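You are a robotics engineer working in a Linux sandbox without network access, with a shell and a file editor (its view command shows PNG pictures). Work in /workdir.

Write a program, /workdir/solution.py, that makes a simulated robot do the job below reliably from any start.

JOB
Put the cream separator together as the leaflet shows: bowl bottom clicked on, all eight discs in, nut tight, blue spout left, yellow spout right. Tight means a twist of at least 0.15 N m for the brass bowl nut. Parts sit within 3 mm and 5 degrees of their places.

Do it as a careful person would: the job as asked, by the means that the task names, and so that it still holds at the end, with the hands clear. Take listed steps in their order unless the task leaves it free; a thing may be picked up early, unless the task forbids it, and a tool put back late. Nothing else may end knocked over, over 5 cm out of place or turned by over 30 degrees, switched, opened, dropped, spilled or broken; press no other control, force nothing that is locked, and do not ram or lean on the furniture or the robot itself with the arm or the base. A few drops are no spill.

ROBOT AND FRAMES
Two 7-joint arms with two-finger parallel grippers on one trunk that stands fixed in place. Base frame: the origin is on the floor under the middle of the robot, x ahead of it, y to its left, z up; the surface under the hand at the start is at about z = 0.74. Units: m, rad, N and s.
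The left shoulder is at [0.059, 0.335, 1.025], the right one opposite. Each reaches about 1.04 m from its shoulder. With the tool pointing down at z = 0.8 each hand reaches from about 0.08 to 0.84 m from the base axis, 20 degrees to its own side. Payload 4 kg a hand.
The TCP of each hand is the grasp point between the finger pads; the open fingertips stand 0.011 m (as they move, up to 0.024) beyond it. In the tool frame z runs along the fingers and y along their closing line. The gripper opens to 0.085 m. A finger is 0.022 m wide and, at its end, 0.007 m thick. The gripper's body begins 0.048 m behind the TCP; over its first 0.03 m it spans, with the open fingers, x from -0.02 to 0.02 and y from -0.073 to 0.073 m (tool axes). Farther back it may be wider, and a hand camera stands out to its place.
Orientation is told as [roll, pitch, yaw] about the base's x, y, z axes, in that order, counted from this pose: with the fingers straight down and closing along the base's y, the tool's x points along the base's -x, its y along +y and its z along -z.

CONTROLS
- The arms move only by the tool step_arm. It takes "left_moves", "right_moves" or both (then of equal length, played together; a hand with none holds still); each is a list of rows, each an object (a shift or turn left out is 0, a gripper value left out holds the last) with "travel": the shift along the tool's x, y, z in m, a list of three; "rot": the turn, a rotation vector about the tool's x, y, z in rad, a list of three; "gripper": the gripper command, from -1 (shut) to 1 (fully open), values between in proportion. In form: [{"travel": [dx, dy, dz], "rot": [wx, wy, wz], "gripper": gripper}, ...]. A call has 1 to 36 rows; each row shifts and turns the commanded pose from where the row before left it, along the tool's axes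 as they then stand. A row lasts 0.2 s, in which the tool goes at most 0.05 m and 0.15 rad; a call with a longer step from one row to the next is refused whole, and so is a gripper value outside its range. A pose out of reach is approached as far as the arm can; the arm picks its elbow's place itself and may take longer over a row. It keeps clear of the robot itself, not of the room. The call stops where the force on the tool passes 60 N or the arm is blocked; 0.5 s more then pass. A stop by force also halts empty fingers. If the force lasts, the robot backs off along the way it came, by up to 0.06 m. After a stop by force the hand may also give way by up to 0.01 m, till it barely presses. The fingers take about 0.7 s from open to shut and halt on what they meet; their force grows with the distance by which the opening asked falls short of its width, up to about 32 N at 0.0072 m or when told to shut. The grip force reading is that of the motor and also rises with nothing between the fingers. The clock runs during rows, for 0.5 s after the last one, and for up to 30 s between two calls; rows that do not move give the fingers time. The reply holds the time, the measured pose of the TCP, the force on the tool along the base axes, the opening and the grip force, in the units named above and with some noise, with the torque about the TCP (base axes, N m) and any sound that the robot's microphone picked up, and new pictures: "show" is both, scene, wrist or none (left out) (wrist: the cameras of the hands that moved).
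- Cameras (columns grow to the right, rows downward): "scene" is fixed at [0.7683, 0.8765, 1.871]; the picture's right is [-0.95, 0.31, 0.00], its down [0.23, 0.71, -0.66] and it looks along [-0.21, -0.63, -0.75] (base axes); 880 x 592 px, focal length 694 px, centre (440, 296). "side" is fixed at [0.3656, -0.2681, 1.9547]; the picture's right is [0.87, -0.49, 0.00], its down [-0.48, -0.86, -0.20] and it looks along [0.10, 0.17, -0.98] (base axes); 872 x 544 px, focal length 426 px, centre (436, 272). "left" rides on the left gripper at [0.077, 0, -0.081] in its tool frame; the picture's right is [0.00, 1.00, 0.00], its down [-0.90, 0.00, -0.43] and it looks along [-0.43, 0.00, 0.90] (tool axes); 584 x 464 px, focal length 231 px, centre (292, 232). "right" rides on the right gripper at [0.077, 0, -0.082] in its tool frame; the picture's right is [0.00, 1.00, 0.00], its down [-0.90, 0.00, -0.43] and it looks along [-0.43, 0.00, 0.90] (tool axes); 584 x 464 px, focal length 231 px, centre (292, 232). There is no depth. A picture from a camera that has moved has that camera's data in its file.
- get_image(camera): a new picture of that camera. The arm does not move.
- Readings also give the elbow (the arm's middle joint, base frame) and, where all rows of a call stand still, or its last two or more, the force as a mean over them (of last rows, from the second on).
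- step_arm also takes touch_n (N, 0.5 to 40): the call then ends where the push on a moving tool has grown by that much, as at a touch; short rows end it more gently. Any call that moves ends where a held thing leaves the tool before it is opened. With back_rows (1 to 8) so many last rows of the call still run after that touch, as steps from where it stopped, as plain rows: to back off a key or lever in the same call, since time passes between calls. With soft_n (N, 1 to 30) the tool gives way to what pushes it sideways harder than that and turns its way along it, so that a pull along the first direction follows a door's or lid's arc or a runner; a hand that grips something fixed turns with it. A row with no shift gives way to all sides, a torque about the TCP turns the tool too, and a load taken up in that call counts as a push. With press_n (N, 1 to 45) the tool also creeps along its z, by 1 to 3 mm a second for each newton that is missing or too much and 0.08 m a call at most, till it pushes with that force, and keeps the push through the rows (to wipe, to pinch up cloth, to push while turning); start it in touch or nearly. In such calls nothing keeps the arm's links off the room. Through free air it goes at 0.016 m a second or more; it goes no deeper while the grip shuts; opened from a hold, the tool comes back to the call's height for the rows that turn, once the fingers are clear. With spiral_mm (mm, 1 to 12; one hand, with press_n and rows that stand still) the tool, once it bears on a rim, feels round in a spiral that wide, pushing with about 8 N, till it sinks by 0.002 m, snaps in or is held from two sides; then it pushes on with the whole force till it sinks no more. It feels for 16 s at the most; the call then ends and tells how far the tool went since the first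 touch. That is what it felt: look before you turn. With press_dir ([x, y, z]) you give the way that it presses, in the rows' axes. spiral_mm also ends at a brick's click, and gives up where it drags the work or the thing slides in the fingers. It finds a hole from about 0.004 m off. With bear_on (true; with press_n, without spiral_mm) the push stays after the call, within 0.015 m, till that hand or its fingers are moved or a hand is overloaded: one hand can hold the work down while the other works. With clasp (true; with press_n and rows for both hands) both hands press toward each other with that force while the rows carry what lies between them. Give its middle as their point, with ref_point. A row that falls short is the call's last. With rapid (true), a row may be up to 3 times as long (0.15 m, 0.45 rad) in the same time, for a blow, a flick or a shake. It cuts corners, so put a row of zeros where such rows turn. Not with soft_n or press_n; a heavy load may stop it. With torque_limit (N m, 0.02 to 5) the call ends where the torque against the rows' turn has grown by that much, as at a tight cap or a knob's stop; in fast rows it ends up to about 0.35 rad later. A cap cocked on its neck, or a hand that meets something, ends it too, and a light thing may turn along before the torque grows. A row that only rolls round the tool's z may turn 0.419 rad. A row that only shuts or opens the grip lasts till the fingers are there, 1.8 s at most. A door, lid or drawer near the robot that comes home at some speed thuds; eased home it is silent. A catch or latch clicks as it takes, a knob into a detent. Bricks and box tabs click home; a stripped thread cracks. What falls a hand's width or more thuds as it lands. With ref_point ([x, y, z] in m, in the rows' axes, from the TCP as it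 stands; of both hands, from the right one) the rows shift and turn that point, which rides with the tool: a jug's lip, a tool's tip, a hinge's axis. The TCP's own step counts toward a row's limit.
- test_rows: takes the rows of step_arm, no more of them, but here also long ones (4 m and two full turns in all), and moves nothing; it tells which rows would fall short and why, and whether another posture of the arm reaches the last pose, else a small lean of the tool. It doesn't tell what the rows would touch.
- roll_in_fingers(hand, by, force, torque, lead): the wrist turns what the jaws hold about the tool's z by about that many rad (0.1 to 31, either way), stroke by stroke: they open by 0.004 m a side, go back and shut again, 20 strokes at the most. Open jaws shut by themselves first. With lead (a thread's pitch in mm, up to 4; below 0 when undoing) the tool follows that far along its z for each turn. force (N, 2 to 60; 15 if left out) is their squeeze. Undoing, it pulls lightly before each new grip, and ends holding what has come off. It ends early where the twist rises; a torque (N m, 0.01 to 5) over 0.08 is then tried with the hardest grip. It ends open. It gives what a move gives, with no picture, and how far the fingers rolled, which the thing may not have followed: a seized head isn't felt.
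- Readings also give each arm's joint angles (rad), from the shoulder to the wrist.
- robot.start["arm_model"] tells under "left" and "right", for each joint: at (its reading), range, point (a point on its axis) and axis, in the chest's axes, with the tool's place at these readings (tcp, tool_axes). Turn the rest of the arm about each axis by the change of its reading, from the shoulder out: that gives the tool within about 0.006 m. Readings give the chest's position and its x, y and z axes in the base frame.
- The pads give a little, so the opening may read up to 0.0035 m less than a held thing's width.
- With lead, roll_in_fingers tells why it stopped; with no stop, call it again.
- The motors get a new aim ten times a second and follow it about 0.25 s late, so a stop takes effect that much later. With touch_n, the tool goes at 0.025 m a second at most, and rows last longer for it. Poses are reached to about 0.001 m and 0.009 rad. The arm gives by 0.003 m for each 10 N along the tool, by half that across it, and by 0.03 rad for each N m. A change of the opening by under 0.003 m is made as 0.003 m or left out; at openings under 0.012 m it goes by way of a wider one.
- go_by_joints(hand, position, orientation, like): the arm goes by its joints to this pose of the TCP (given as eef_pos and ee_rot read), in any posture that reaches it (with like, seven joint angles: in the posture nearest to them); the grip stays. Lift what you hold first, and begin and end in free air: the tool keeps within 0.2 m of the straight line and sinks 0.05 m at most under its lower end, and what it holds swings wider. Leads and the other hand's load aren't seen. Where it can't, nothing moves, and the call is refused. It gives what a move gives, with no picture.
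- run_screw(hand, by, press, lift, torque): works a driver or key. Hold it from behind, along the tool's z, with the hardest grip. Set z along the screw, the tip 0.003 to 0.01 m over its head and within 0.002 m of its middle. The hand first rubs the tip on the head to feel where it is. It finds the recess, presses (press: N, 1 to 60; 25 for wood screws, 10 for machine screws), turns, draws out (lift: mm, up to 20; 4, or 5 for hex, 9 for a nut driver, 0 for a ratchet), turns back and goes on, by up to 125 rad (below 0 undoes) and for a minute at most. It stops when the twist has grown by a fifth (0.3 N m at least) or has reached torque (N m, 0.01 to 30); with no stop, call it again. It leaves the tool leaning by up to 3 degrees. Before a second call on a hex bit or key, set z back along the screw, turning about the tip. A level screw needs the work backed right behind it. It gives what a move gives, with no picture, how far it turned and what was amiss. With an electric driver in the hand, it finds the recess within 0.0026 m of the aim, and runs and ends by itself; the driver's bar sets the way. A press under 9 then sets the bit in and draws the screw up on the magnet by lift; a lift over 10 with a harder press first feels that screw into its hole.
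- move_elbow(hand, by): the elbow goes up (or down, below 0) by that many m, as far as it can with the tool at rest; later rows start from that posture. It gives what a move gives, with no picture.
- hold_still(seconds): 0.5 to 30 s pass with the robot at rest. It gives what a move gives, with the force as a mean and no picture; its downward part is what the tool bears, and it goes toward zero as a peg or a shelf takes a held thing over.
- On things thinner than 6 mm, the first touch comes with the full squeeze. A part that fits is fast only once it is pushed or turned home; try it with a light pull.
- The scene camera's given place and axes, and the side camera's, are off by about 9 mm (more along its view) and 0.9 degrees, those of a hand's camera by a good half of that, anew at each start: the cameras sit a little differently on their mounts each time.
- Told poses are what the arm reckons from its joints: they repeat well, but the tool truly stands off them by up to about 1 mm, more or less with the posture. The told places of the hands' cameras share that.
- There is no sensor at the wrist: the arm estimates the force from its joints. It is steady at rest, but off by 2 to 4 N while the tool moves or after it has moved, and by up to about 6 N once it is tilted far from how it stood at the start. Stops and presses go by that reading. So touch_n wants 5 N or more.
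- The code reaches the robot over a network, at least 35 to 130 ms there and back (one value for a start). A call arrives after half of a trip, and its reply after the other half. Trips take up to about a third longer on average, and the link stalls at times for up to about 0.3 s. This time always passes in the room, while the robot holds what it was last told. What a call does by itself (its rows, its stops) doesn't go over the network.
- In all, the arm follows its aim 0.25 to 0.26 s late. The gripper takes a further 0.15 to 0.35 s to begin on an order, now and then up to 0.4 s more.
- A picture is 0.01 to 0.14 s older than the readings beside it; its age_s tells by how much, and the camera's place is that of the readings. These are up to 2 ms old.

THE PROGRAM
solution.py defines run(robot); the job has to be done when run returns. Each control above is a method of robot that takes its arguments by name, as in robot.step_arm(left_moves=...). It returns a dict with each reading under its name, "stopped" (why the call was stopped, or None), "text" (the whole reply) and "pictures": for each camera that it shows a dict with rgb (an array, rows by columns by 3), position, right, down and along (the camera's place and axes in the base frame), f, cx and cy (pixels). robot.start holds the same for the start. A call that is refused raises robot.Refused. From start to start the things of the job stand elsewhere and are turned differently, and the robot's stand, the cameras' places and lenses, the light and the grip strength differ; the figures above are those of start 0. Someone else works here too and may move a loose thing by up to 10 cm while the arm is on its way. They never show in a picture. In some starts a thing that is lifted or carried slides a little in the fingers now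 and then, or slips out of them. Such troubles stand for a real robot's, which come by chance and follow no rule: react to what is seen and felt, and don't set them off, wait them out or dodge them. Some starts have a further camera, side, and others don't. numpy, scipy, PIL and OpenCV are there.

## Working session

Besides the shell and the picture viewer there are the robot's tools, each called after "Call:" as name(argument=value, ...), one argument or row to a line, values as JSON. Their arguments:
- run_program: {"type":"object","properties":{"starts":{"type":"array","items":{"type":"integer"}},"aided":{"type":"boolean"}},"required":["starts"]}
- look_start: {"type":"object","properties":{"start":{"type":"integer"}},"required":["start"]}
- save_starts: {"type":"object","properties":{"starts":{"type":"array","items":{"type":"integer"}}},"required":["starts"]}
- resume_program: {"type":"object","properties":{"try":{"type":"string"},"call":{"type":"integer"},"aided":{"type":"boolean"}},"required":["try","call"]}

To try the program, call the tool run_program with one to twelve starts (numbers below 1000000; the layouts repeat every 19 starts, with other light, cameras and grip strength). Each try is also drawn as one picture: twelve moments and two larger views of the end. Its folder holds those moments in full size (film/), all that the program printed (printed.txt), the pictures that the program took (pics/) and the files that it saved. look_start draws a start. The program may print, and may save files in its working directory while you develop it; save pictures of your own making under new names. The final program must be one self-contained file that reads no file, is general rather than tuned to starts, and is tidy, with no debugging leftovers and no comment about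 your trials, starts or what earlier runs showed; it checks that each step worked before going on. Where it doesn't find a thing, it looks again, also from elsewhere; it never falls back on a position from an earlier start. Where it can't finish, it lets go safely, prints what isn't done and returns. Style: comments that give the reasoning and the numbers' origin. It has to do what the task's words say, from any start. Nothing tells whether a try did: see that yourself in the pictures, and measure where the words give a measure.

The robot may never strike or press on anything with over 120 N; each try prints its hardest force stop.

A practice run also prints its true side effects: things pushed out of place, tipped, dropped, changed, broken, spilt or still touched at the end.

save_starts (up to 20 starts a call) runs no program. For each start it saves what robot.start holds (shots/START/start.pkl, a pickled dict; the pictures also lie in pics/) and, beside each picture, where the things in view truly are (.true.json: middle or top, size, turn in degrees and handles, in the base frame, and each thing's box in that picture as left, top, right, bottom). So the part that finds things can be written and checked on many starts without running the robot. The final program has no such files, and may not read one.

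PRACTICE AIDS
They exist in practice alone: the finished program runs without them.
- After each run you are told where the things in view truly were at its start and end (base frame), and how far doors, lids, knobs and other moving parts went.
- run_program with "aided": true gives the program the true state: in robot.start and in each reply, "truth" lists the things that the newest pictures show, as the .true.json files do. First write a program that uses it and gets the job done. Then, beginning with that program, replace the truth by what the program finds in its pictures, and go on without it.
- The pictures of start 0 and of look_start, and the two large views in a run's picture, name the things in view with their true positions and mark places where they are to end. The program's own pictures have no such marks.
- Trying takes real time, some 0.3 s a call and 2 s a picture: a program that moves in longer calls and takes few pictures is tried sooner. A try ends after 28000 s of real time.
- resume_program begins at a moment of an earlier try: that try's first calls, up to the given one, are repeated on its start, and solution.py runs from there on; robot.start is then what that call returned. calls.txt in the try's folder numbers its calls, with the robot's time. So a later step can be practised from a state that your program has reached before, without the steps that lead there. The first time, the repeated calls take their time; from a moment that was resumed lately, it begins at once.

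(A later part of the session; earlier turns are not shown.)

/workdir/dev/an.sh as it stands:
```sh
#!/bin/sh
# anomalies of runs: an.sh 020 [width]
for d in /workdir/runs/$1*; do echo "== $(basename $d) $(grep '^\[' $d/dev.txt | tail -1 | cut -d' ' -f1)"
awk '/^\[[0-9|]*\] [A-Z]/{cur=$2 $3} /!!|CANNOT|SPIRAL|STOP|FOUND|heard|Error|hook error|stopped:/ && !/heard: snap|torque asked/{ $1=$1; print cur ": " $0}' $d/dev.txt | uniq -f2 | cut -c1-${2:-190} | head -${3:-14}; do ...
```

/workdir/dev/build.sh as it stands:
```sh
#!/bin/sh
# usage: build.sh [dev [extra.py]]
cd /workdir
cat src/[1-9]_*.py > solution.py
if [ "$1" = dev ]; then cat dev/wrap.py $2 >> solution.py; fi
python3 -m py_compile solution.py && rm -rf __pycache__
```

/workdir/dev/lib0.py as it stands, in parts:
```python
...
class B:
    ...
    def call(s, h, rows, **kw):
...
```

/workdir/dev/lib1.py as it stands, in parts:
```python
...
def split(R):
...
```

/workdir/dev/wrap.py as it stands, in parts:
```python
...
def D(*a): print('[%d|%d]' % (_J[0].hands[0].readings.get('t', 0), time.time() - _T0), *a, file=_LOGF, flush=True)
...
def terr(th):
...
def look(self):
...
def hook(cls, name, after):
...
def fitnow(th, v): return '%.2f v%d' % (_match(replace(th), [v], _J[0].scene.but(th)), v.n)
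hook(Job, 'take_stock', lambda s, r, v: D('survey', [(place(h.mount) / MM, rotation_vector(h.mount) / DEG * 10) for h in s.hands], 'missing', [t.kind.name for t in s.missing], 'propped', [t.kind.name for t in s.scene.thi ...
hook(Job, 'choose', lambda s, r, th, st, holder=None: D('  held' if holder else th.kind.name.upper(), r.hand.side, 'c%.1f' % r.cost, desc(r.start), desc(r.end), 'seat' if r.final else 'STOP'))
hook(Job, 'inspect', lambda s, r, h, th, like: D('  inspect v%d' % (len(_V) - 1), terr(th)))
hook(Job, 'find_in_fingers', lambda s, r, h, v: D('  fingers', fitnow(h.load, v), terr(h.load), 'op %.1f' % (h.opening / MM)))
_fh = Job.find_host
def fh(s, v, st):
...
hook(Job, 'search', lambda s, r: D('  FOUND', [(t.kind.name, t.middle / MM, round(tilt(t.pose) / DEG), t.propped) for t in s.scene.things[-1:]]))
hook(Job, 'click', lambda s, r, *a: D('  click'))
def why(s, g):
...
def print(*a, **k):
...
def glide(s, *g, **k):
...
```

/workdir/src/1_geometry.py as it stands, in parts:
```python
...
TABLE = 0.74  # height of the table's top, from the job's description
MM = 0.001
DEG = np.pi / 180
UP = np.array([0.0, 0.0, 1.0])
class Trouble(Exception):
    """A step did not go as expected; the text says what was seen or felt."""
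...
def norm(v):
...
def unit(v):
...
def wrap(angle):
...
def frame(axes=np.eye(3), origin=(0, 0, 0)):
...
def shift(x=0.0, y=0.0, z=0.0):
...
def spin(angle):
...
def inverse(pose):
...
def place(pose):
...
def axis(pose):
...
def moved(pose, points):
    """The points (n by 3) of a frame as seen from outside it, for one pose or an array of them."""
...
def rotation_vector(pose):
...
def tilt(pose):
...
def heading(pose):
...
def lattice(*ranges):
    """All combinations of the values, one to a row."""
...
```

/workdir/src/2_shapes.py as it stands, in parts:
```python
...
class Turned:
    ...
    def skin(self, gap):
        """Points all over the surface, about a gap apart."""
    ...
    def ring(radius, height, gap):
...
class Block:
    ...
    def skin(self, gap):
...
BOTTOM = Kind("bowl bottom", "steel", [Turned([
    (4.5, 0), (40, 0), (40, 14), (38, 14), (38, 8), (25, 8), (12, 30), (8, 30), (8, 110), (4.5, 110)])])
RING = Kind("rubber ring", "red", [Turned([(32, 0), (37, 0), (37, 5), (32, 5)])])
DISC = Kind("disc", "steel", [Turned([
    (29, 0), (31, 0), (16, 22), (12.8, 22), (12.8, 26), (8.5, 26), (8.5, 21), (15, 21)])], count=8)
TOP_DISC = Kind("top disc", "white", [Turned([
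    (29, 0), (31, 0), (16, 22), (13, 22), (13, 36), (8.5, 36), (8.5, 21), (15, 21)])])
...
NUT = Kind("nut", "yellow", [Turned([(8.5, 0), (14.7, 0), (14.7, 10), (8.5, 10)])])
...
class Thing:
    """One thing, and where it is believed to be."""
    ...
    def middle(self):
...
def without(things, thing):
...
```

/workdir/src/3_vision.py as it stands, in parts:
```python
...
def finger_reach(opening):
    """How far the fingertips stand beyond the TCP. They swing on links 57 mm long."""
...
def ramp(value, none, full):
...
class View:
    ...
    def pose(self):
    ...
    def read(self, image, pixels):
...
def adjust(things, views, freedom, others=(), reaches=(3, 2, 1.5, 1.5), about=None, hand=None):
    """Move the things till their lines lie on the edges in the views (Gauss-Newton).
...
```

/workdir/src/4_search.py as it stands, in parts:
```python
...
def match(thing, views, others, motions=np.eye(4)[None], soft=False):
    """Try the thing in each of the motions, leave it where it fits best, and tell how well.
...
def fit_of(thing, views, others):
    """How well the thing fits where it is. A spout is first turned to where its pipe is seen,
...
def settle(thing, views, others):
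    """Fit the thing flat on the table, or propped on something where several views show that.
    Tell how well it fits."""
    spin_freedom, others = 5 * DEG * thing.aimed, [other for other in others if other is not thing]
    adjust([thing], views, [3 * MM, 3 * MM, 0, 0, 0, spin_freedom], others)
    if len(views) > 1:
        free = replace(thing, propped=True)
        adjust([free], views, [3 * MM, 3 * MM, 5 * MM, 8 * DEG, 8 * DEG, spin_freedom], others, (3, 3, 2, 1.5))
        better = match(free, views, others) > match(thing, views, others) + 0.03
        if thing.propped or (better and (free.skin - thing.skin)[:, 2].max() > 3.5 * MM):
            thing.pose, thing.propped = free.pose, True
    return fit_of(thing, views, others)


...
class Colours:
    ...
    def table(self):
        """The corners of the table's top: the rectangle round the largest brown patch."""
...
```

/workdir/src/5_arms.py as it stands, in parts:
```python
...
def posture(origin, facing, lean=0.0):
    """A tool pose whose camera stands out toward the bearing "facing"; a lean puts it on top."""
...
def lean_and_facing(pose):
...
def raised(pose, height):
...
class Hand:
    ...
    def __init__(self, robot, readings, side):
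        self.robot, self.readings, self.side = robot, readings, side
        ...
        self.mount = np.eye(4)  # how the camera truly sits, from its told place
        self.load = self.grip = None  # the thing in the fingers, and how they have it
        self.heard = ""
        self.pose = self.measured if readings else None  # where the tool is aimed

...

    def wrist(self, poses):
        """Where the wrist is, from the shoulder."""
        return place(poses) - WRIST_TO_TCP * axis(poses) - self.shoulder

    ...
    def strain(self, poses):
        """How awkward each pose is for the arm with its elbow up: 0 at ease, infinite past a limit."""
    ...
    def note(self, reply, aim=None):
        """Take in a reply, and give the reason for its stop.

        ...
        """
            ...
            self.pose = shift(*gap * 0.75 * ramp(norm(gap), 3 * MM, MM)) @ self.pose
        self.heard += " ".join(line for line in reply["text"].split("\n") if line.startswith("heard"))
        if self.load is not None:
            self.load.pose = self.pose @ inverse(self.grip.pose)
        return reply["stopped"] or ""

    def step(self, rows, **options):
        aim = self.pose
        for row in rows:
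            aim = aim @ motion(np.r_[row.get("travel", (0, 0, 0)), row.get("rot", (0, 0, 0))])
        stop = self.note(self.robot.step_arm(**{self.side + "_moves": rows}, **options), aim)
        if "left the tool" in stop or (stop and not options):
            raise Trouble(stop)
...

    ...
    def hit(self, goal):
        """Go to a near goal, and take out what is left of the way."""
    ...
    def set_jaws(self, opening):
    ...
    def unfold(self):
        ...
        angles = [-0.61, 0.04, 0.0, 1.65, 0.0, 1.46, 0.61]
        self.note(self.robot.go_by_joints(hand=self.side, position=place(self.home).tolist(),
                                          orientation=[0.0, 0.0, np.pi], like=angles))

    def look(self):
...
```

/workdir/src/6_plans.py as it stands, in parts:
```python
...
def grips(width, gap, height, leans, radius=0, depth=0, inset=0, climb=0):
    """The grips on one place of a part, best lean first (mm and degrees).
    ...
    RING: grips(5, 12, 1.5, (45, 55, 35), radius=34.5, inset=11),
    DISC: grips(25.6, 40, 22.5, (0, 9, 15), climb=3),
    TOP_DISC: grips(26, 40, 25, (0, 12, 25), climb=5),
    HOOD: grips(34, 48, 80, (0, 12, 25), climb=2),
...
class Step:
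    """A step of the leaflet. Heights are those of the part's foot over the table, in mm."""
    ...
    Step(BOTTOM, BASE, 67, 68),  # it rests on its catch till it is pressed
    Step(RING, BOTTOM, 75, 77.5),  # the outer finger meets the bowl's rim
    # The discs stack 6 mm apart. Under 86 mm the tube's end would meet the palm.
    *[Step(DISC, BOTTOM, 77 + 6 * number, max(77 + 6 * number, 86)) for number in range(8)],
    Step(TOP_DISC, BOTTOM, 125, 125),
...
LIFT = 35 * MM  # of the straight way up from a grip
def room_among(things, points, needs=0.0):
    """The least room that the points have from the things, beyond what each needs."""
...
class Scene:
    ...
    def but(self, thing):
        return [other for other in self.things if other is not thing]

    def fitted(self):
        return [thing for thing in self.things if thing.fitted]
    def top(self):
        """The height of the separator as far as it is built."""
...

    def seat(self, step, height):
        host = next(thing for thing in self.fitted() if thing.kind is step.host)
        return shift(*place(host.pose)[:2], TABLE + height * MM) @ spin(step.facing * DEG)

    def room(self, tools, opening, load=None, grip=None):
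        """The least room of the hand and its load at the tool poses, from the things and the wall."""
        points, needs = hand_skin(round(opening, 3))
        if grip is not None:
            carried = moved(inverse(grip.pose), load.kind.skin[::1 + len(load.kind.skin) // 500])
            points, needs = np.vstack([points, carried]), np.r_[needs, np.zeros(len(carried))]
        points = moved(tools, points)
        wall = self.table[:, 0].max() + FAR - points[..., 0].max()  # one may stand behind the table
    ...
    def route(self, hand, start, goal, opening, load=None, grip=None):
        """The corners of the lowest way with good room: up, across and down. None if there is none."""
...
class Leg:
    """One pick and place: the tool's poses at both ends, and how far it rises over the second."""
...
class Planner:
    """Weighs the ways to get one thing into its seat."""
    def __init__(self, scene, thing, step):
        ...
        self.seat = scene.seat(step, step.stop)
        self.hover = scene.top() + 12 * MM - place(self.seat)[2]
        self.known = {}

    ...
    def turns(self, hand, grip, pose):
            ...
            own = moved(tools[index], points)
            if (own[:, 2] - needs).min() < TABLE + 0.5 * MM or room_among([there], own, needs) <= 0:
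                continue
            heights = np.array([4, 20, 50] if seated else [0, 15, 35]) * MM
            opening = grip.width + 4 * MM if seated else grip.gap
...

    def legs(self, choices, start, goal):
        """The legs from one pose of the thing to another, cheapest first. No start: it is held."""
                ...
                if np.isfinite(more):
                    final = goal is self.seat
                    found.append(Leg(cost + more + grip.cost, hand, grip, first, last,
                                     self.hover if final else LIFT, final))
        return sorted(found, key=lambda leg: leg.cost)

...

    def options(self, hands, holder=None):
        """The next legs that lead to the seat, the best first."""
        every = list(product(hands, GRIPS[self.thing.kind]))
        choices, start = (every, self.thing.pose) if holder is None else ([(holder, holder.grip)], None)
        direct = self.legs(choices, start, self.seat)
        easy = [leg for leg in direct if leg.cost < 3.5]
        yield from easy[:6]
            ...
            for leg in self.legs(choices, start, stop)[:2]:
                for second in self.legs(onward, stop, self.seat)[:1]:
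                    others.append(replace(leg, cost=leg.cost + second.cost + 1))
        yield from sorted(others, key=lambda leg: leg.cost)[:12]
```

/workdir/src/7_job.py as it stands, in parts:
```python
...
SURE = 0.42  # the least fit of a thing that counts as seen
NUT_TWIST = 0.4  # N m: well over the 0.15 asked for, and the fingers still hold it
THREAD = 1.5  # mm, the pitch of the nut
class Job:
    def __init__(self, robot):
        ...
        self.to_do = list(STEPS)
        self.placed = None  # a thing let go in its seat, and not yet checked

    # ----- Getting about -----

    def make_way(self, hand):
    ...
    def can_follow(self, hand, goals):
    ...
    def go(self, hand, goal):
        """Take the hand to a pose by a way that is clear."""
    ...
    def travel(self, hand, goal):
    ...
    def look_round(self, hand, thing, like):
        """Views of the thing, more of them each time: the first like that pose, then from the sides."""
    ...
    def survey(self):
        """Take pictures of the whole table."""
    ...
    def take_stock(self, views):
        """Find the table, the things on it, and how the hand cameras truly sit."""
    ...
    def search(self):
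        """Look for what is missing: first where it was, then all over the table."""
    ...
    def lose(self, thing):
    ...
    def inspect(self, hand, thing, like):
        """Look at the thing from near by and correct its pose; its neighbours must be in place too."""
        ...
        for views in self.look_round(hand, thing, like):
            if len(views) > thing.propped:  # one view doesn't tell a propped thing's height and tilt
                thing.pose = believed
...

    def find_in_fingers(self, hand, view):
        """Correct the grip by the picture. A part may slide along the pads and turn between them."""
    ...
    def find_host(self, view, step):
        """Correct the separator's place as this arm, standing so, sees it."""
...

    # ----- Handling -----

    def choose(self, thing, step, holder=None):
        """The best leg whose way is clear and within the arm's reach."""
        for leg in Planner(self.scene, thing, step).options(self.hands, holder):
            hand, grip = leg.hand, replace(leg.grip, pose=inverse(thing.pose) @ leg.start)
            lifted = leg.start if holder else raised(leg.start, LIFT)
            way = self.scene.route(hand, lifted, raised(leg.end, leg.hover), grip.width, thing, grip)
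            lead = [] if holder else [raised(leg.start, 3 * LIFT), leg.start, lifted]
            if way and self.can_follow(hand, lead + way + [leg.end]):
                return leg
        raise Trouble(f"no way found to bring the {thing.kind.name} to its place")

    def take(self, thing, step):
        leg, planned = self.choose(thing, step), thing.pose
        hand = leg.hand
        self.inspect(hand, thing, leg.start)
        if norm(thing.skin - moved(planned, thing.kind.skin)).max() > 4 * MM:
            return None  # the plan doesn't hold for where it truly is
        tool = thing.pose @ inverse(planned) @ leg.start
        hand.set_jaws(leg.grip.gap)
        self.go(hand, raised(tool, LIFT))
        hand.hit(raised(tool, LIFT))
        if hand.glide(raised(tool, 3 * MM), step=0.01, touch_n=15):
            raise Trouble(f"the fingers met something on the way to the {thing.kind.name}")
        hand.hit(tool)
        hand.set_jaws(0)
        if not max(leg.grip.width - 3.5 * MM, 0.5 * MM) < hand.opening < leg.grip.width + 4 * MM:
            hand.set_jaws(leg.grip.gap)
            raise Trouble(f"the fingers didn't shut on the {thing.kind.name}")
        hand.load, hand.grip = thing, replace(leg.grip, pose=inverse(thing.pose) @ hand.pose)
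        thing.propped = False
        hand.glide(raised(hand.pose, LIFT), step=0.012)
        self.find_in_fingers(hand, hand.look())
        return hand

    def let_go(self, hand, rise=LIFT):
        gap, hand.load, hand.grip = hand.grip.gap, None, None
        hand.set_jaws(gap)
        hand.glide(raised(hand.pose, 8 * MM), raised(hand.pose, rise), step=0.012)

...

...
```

```bash
cd /workdir && cp -r src /tmp/src_bak5 && python3 - <<'E'
def sub(p, pairs):
    s=open(p).read()
    for a,b in pairs:
        assert s.count(a)==1,(p,a,s.count(a))
        s=s.replace(a,b)
    open(p,'w').write(s)
sub('src/4_search.py',[('''    spin_freedom, others = 5 * DEG * thing.aimed, [other for other in others if other is not thing]
''','''    spin_freedom, others = 5 * DEG * thing.aimed, without(others, thing)
'''),('''        better = match(free, views, others) > match(thing, views, others) + 0.03
''','''        better = thing.kind is RING or match(free, views, others) > match(thing, views, others) + 0.03
''')])
sub('src/5_arms.py',[('''        self.heard = ""
''',''),
('''        self.heard += " ".join(line for line in reply["text"].split("\\n") if line.startswith("heard"))
''','''        self.heard += "".join(line for line in reply["text"].split("\\n") if line.startswith("heard"))
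'''),
('''        self.load = self.grip = None  # the thing in the fingers, and how they have it
''','''        self.load = self.grip = None  # the thing in the fingers, and how they have it
        self.heard = ""  # the sounds during this hand's moves
'''),
('''    def wrist(self, poses):
''','''    def shut_on(self, grip):
        """Whether the opening fits the grip. The pads give, so it may read 3.5 mm less."""
        return max(grip.width - 3.6 * MM, 0.5 * MM) < self.opening < grip.width + 4 * MM

    def wrist(self, poses):
'''),
('''        stop = self.note(self.robot.step_arm(**{self.side + "_moves": rows}, **options), aim)
''','''        stop = self.call("step_arm", aim, **{self.side + "_moves": rows}, **options)
'''),
('''    def step(self, rows, **options):
''','''    def call(self, control, aim=None, **arguments):
        try:
            return self.note(getattr(self.robot, control)(**arguments), aim)
        except self.robot.Refused as refusal:
            raise Trouble(f"{control} was refused: {refusal}") from None

    def step(self, rows, **options):
'''),
('''        self.note(self.robot.go_by_joints(hand=self.side, position=place(self.home).tolist(),
                                          orientation=[0.0, 0.0, np.pi], like=angles))
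''','''        self.call("go_by_joints", hand=self.side, position=place(self.home).tolist(),
                  orientation=[0.0, 0.0, np.pi], like=angles)
''')])
sub('src/6_plans.py',[
('''    DISC: grips(25.6, 40, 22.5, (0, 9, 15), climb=3),
    TOP_DISC: grips(26, 40, 25, (0, 12, 25), climb=5),''','''    DISC: grips(25.6, 40, 21, (0, 9, 15), climb=3),  # the fingertips stand on the shoulder
    TOP_DISC: grips(26, 40, 24, (0, 12, 25), climb=5),'''),
('''    Step(RING, BOTTOM, 75, 77.5),  # the outer finger meets the bowl's rim
    # The discs stack 6 mm apart. Under 86 mm the tube's end would meet the palm.
    *[Step(DISC, BOTTOM, 77 + 6 * number, max(77 + 6 * number, 86)) for number in range(8)],''',
'''    Step(RING, BOTTOM, 75, 79.5),  # the outer finger meets the bowl's rim
    # The discs stack 6 mm apart. Under 87.5 mm the tube's end would meet the palm.
    *[Step(DISC, BOTTOM, 77 + 6 * number, max(77 + 6 * number, 87.5)) for number in range(8)],'''),
('''        return [other for other in self.things if other is not thing]

    def fitted''','''        return without(self.things, thing)

    def fitted'''),
('''    def seat(self, step, height):
        host = next(thing for thing in self.fitted() if thing.kind is step.host)
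        return shift(*place(host.pose)[:2], TABLE + height * MM) @ spin(step.facing * DEG)
''','''    def seat(self, step, height):
        return shift(*place(self.fitted()[0].pose)[:2], TABLE + height * MM) @ spin(step.facing * DEG)

    def off_axis(self, thing):
        return norm((thing.middle - self.fitted()[0].middle)[:2])

    def lift(self, thing):
        """How far the thing has to go straight up to be free of the separator, or of the table."""
        floor = self.top() + 12 * MM if self.off_axis(thing) < 20 * MM else TABLE + LIFT
        return max(floor - thing.skin[:, 2].min(), 0.0)
'''),
('''        self.hover = scene.top() + 12 * MM - place(self.seat)[2]
''',''),
('''        strains = self.scene.strain(hand, tools) / 2 \\
            + self.scene.strain(hand, raised(tools, self.hover if seated else LIFT)) / 2
''','''        strains = self.scene.strain(hand, tools) / 2 \\
            + self.scene.strain(hand, raised(tools, self.scene.lift(there))) / 2
'''),
('''            if (own[:, 2] - needs).min() < TABLE + 0.5 * MM or room_among([there], own, needs) <= 0:
                continue
''','''            if (own[:, 2] - needs).min() < TABLE + 0.5 * MM \\
                    or (grip is not hand.grip and room_among([there], own, needs) <= 0):
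                continue
'''),
('''                    final = goal is self.seat
                    found.append(Leg(cost + more + grip.cost, hand, grip, first, last,
                                     self.hover if final else LIFT, final))
''','''                    found.append(Leg(cost + more + grip.cost, hand, grip, first, last,
                                     self.scene.lift(Thing(self.thing.kind, goal)), goal is self.seat))
'''),
('''    def options(self, hands, holder=None):
        """The next legs that lead to the seat, the best first."""
''','''    def options(self, hands, holder=None, to_seat=True):
        """The next legs that lead to the seat, the best first."""
'''),
('''        direct = self.legs(choices, start, self.seat)
''','''        direct = self.legs(choices, start, self.seat) if to_seat else []
'''),
('''                for second in self.legs(onward, stop, self.seat)[:1]:
                    others.append(replace(leg, cost=leg.cost + second.cost + 1))
''','''                seconds = self.legs(onward, stop, self.seat)
                if seconds or holder:
                    others.append(replace(leg, cost=leg.cost + 1 + (seconds[0].cost if seconds else 20)))
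''')])
s=open('src/7_job.py').read()
head=s[:s.index('    # ----- Handling -----')]
open('src/7_job.py','w').write(head+'''    # ----- Handling -----

    def choose(self, thing, step, holder=None, to_seat=True):
        """The best leg whose way is clear and within the arm's reach."""
        for leg in Planner(self.scene, thing, step).options(self.hands, holder, to_seat):
            hand, grip = leg.hand, replace(leg.grip, pose=inverse(thing.pose) @ leg.start)
            lifted = raised(leg.start, self.scene.lift(thing))
            way = self.scene.route(hand, lifted, raised(leg.end, leg.hover), grip.width, thing, grip)
            lead = [] if holder else [raised(leg.start, 3 * LIFT), leg.start, lifted]
            if way and self.can_follow(hand, lead + way + [leg.end]):
                return leg
        raise Trouble(f"no way found to bring the {thing.kind.name} to its place")

    def take(self, thing, step):
        """Pick the thing up and give the hand that has it; none if it has to be planned anew."""
        leg, planned = self.choose(thing, step), thing.pose
        hand, grip = leg.hand, leg.grip
        self.inspect(hand, thing, leg.start)
        if norm(thing.skin - moved(planned, thing.kind.skin)).max() > 4 * MM:
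            return None
        tool = shift(*thing.middle - moved(planned, thing.kind.middle[None])[0]) @ leg.start
        if thing.aimed or thing.propped:
            tool = thing.pose @ inverse(planned) @ leg.start
        hand.set_jaws(grip.gap)
        self.go(hand, raised(tool, LIFT))
        hand.hit(raised(tool, LIFT))
        if hand.glide(raised(tool, 4 * MM), step=0.01, touch_n=15):
            raise Trouble(f"the fingers met something on the way to the {thing.kind.name}")
        if thing.kind is DISC and grip.width < 30 * MM:
            # Its neck is only 5 mm high, and fingers that have less than all of it ride over it.
            # So they close in first, and then bear lightly on the shoulder as they shut.
            hand.hit(raised(tool, 3 * MM))
            hand.set_jaws(grip.width + 3.5 * MM)
            hand.glide(raised(tool, -1.3 * MM), step=2 * MM)
        else:
            hand.hit(tool)
        hand.set_jaws(0)
        if not hand.shut_on(grip):
            opening = hand.opening
            hand.set_jaws(grip.gap)
            raise Trouble(f"the fingers shut to {opening / MM:.0f} mm, which isn't the {thing.kind.name}")
        hand.load, hand.grip, thing.propped = thing, replace(grip, pose=inverse(thing.pose) @ tool), False
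        hand.glide(raised(tool, self.scene.lift(thing)), step=0.012)
        self.find_in_fingers(hand, hand.look())
        return hand

    def let_go(self, hand):
        gap, hand.load, hand.grip = hand.grip.gap, None, None
        hand.set_jaws(gap)
        hand.glide(raised(hand.pose, 8 * MM), raised(hand.pose, LIFT), step=0.012)

    def lower(self, hand, height):
        """Lower the load till its foot is at the height; tell whether it met something first."""
        # 2 mm a row keeps the push under 10 N more, though a stop comes a quarter second late.
        for left, row in ((10 * MM, 4 * MM), (0, 2 * MM)):
            way = place(hand.load.pose)[2] - height - left
            if way > 0 and hand.glide(raised(hand.pose, -way), step=row, touch_n=7):
                return True
        return False

    def feel_in(self, hand):
        """Push down lightly and feel round till the load finds its way in."""
        down = hand.pose[:3, :3].T @ -UP
        hand.step([{}] * 2, press_n=8, spiral_mm=5, press_dir=down.tolist())

    def set_down(self, hand, leg):
        """Put the load on the table where the leg ends."""
        load, goal = hand.load, leg.end @ inverse(hand.grip.pose)
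        self.go(hand, raised(leg.end, LIFT))
        self.find_in_fingers(hand, hand.look())
        hand.hit(raised(goal @ hand.grip.pose, LIFT / 2))
        self.lower(hand, place(goal)[2] - 3 * MM)
        load.pose = goal
        self.let_go(hand)
        load.pose = goal

    def aim(self, hand, step, axes, height):
        """See the load and its host in one picture, and bring the load so high over its seat."""
        view = hand.look()
        self.find_in_fingers(hand, view)
        self.find_host(view, step)
        tool = raised(frame(axes, place(self.scene.seat(step, step.stop))) @ hand.grip.pose, height)
        if norm(rotation_vector(inverse(view.tool) @ tool)) > 6 * DEG:
            raise Trouble(f"the {step.kind.name} has turned in the fingers")
        hand.hit(tool)

    def insert(self, hand, leg, step):
        """Carry the load over its seat and lower it in."""
        load, goal = hand.load, leg.end @ inverse(hand.grip.pose)
        # From a little to the side, the load doesn't hide its seat from the camera.
        hover = raised(leg.end, leg.hover)
        away = unit((place(goal) - place(hover @ hand.camera)) * (1, 1, 0))
        for share in (1, 0.5, 0):
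            aside = shift(*away * share * (norm(load.kind.skin[:, :2]).max() + 15 * MM)) @ hover
            if hand.strain(aside) < 2 and self.scene.room(aside, hand.opening, load, hand.grip) > 5 * MM:
                break
        self.go(hand, aside)
        self.aim(hand, step, goal[:3, :3], leg.hover)
        height = place(goal)[2]
        if step.kind is RING:  # it has 1 mm of play in the bowl, so it is aimed again from close by
            self.lower(hand, height + 8 * MM)
            self.aim(hand, step, goal[:3, :3], 8 * MM)

        beyond = 0 if step.kind is DISC and step.stop > step.seat else 3 * MM
        last = np.inf
        for _ in range(6):
            touched = self.lower(hand, height - beyond)
            if touched and last - 2 * MM < place(load.pose)[2] > height + 3.5 * MM:
                self.feel_in(hand)  # not at the first touch, which may be the force reading's noise
            last = place(load.pose)[2]
            if last < height + 3.5 * MM:
                return
        raise Trouble(f"the {load.kind.name} stays {(last - height) / MM:.0f} mm too high")

    def handiest(self, tools, thing):
        """Of the tool poses for shut fingers at the thing: the hand and the pose that suit best."""
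        def cost(choice):
            room = self.scene.room(raised(choice[1], np.array([0, 0.02])), 0, thing)
            return self.scene.strain(choice[0], raised(choice[1], 0.02)) + 9 * ramp(room, 3 * MM, 0)

        return min(product(self.hands, tools), key=cost)

    def click(self, bottom):
        """Press the bowl bottom's tube with shut fingertips till its catch is heard to take."""
        end = moved(bottom.pose, UP[None] * BOTTOM.height)[0] + finger_reach(0) * UP
        hand, tool = self.handiest(posture(end, np.arange(12) * 30 * DEG), bottom)
        hand.set_jaws(0)
        self.go(hand, raised(tool, 0.02))
        hand.hit(raised(tool, 0.01))
        hand.glide(raised(tool, -4 * MM), step=2 * MM, touch_n=7)
        for force in (20, 30, 38, 45):
            if "snap" not in hand.heard:
                hand.step([{}] * 6, press_n=force)
        hand.glide(raised(hand.pose, LIFT), step=0.012)
        if "snap" not in hand.heard:
            raise Trouble("the bowl bottom didn't click")

    def nudge(self, ring, seen):
        """Where the ring rests on the bowl's rim, push it inward with a fingertip till it drops.

        The tip passes 2.3 mm over the rim, and so over the ring once that is in.
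        """
        outward = unit(-axis(seen.pose) * (1, 1, 0))
        tip, bearing = place(ring.pose) + 41 * MM * outward + 8.3 * MM * UP, np.arctan2(*outward[1::-1])
        facings, leans = lattice(bearing + np.array([-90, 90]) * DEG, np.array([30, 45]) * DEG).T
        hand, tool = self.handiest(posture(tip, facings, leans) @ shift(11 * MM, 0, -finger_reach(0)), ring)
        outside = shift(*14 * MM * outward) @ tool
        hand.set_jaws(0)
        self.go(hand, raised(outside, 0.02))
        hand.hit(outside)
        hand.glide(tool, step=2 * MM, touch_n=7)
        hand.glide(outside, raised(outside, LIFT), step=0.012)

    def roll(self, hand, nut, turns):
        """Roll the nut by so many turns at the most; give the reason for the stop, and the turns."""
        stop = hand.call("roll_in_fingers", hand=hand.side, by=2 * np.pi * turns, force=15,
                         torque=NUT_TWIST, lead=np.copysign(THREAD, turns))
        return stop

    def tighten(self, hand, nut):
        """Run the nut down its thread till the wrist feels the twist."""
        for number in range(6):
            if number or hand.load is None:
                # The fingertips may sink by two turns' lead in a call, and must stay clear of the hood.
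                tips = place(nut.pose) + (2 + 2 * THREAD) * MM * UP
                tool = posture(tips + finger_reach(29.4 * MM) * UP, lean_and_facing(hand.pose)[1])
                if norm(place(tool) - place(hand.pose)) > 10 * MM:
                    hand, tool = self.handiest(tool @ spin(np.arange(12) * 30 * DEG), nut)
                    hand.set_jaws(43 * MM)
                    self.go(hand, raised(tool, LIFT))
                hand.hit(tool)
            hand.load = hand.grip = None
            stop = self.roll(hand, nut, 2)
            if stop:
                break
        hand.glide(raised(hand.pose, LIFT), step=0.012)
        if "torque asked for" not in stop:
            raise Trouble(f"the nut didn't get tight: {stop}")
        self.tight = True

    # ----- The steps -----

    def nearest(self, thing):
        return min(self.hands, key=lambda hand: norm(place(hand.pose) - thing.middle))

    def check(self, thing):
        """Look at a part in its seat. Give it as it is seen, its fit, and whether it sits well."""
        hand, others = self.nearest(thing), self.scene.but(thing)
        for views in self.look_round(hand, thing, hand.pose):
            seen = replace(thing, fitted=False, propped=True)
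            if thing.kind is not RING:
                match(seen, views, others, shift(z=np.arange(-6, 12) * MM))
            adjust([seen], views, [1.5 * MM, 1.5 * MM, 3 * MM, 4 * DEG, 4 * DEG, 5 * DEG * thing.aimed],
                   others, (3, 3, 2, 1.5, 1.5))
            fit, error = fit_of(seen, views, others), inverse(thing.pose) @ seen.pose
            good = fit > SURE and abs(place(error)[2]) < 2.8 * MM and tilt(error) < 2.5 * DEG \\
                and abs(heading(error)) * thing.aimed < 3 * DEG
            self.report(thing, seen, fit, views)
            if good and len(views) > (thing.kind is RING):
                break
        return seen, fit, good

    def release(self, thing, step):
        thing.pose, thing.fitted, self.placed = self.scene.seat(step, step.seat), True, thing

    def attempt(self, step):
        """Go on with the step from how things stand; tell whether it is done."""
        if self.placed is None:
            hand = next((hand for hand in self.hands if hand.load), None)
            if hand is None:
                if self.missing:
                    self.search()
                loose = [thing for thing in self.scene.things if thing.kind is step.kind and not thing.fitted]
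                hand, self.failures = self.take(min(loose, key=self.scene.off_axis), step), 0
                if hand is None:
                    return False
            thing = hand.load
            leg = self.choose(thing, step, hand, to_seat=self.failures < 3)
            if not leg.final:
                self.set_down(hand, leg)
                return False
            self.insert(hand, leg, step)
            self.release(thing, step)
            if step.kind is NUT:
                self.tighten(hand, thing)
            else:
                self.let_go(hand)
        thing = self.placed
        thing.pose = self.scene.seat(step, step.seat)
        if step.kind is NUT and not self.tight:
            self.tighten(self.nearest(thing), thing)
        seen, fit, good = self.check(thing)
        if not good and step.kind is RING and fit > SURE:
            self.nudge(thing, seen)
            return False
        if not good:
            print(f"the {step.kind.name} doesn't sit well")
        if step.kind is BOTTOM and not any("snap" in hand.heard for hand in self.hands):
            self.click(seen)
        self.placed = None
        return True

    def recover(self, step):
        """After trouble: see what the fingers still hold, and take them straight up into free air."""
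        self.failures += 1
        for hand in self.hands:
            load = hand.load
            if load is not None:
                hand.call("hold_still", seconds=1.0)
                if not hand.shut_on(hand.grip) and hand.opening < hand.grip.width:
                    hand.load = hand.grip = None
                    if self.scene.off_axis(load) < 6 * MM:  # it may have fallen into its seat
                        self.release(load, step)
                    else:
                        self.lose(load)
                    hand.set_jaws(30 * MM)
            if hand.load is not None:
                hand.glide(raised(hand.pose, self.scene.lift(load)), step=0.012)
            elif self.scene.room(hand.pose, hand.opening) < 8 * MM or hand.pose[2, 3] < TABLE + 0.06:
                hand.glide(raised(hand.pose, LIFT), step=0.012)

    def assemble(self):
        self.take_stock(self.survey())
        while self.to_do:
            step, troubled = self.to_do[0], False
            for _ in range(14):
                try:
                    if troubled:
                        self.recover(step)
                    troubled = False
                    if self.attempt(step):
                        break
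                except Trouble as trouble:
                    print(f"{step.kind.name}: {trouble}")
                    troubled = True
            else:
                raise Trouble(f"the {step.kind.name} wouldn't go in")
            self.to_do.pop(0)
        for hand in self.hands:
            self.travel(hand, hand.home)


def run(robot):
    job = Job(robot)
    try:
        job.assemble()
        print("The separator is put together.")
    except Trouble as trouble:
        print(f"Gave up: {trouble}. Not done: " + ", ".join(step.kind.name for step in job.to_do))
''')
sub('src/7_job.py',[('''        self.placed = None  # a thing let go in its seat, and not yet checked
''','''        self.placed = None  # a thing let go in its seat, and not yet checked
        self.failures = 0  # with the present grip
        self.tight = False  # the nut
'''),
('''            if len(views) > thing.propped:  # one view doesn't tell a propped thing's height and tilt''',
'''            if len(views) > (thing.propped or thing.kind is RING):  # one view doesn't tell height and tilt''')])
sub('dev/wrap.py',[("lambda s, r, th, st, holder=None:","lambda s, r, th, st, holder=None, to_seat=True:"),
("hook(Job, 'click',","hook(Job, 'nudge', lambda s, r, *a: D('  NUDGE'))\nhook(Job, 'click',")])
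E
sed -i 's/!!|CANNOT/!!|NUDGE|CANNOT/' dev/an.sh; dev/build.sh dev
```

```text
(no output)
```

```bash
cd /workdir && python3 - <<'E'
exec(open('/dev/stdin').read()) if 0 else None
def sub(p, pairs):
    s=open(p).read()
    for a,b in pairs:
        assert s.count(a)==1,(p,a,s.count(a))
        s=s.replace(a,b)
    open(p,'w').write(s)
sub('src/7_job.py',[('''        tool = shift(*thing.middle - moved(planned, thing.kind.middle[None])[0]) @ leg.start
        if thing.aimed or thing.propped:
            tool = thing.pose @ inverse(planned) @ leg.start
''','''        tool = thing.pose @ inverse(planned) @ leg.start
'''),('''        self.let_go(hand)
        load.pose = goal
''','''        self.let_go(hand)
''')])
sub('dev/wrap.py',[('''hook(Job, 'find_in_fingers', lambda s, r, h, v: D('  fingers', fitnow(h.load, v), terr(h.load), 'op %.1f' % (h.opening / MM)))
''','''_ff = Job.find_in_fingers
def ff(s, h, v):
    a = inverse(h.grip.pose); m = h.load.kind.middle[None]
    try: _ff(s, h, v)
    finally:
        b = inverse(h.grip.pose)
        D('  fingers', fitnow(h.load, v), terr(h.load), 'op %.1f' % (h.opening / MM), 'chg', (moved(b, m) - moved(a, m))[0] / MM, '%.1f' % (norm(rotation_vector(b @ inverse(a))) / DEG))
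Job.find_in_fingers = ff
''')])
E
cat > dev/ed.py <<'E'
def sub(p, pairs):
    p='/workdir/'+p; s=open(p).read()
    for a,b in pairs:
        assert s.count(a)==1,(p,a[:80],s.count(a))
        s=s.replace(a,b)
    open(p,'w').write(s)
E
dev/build.sh dev
```

```text
(no output)
```

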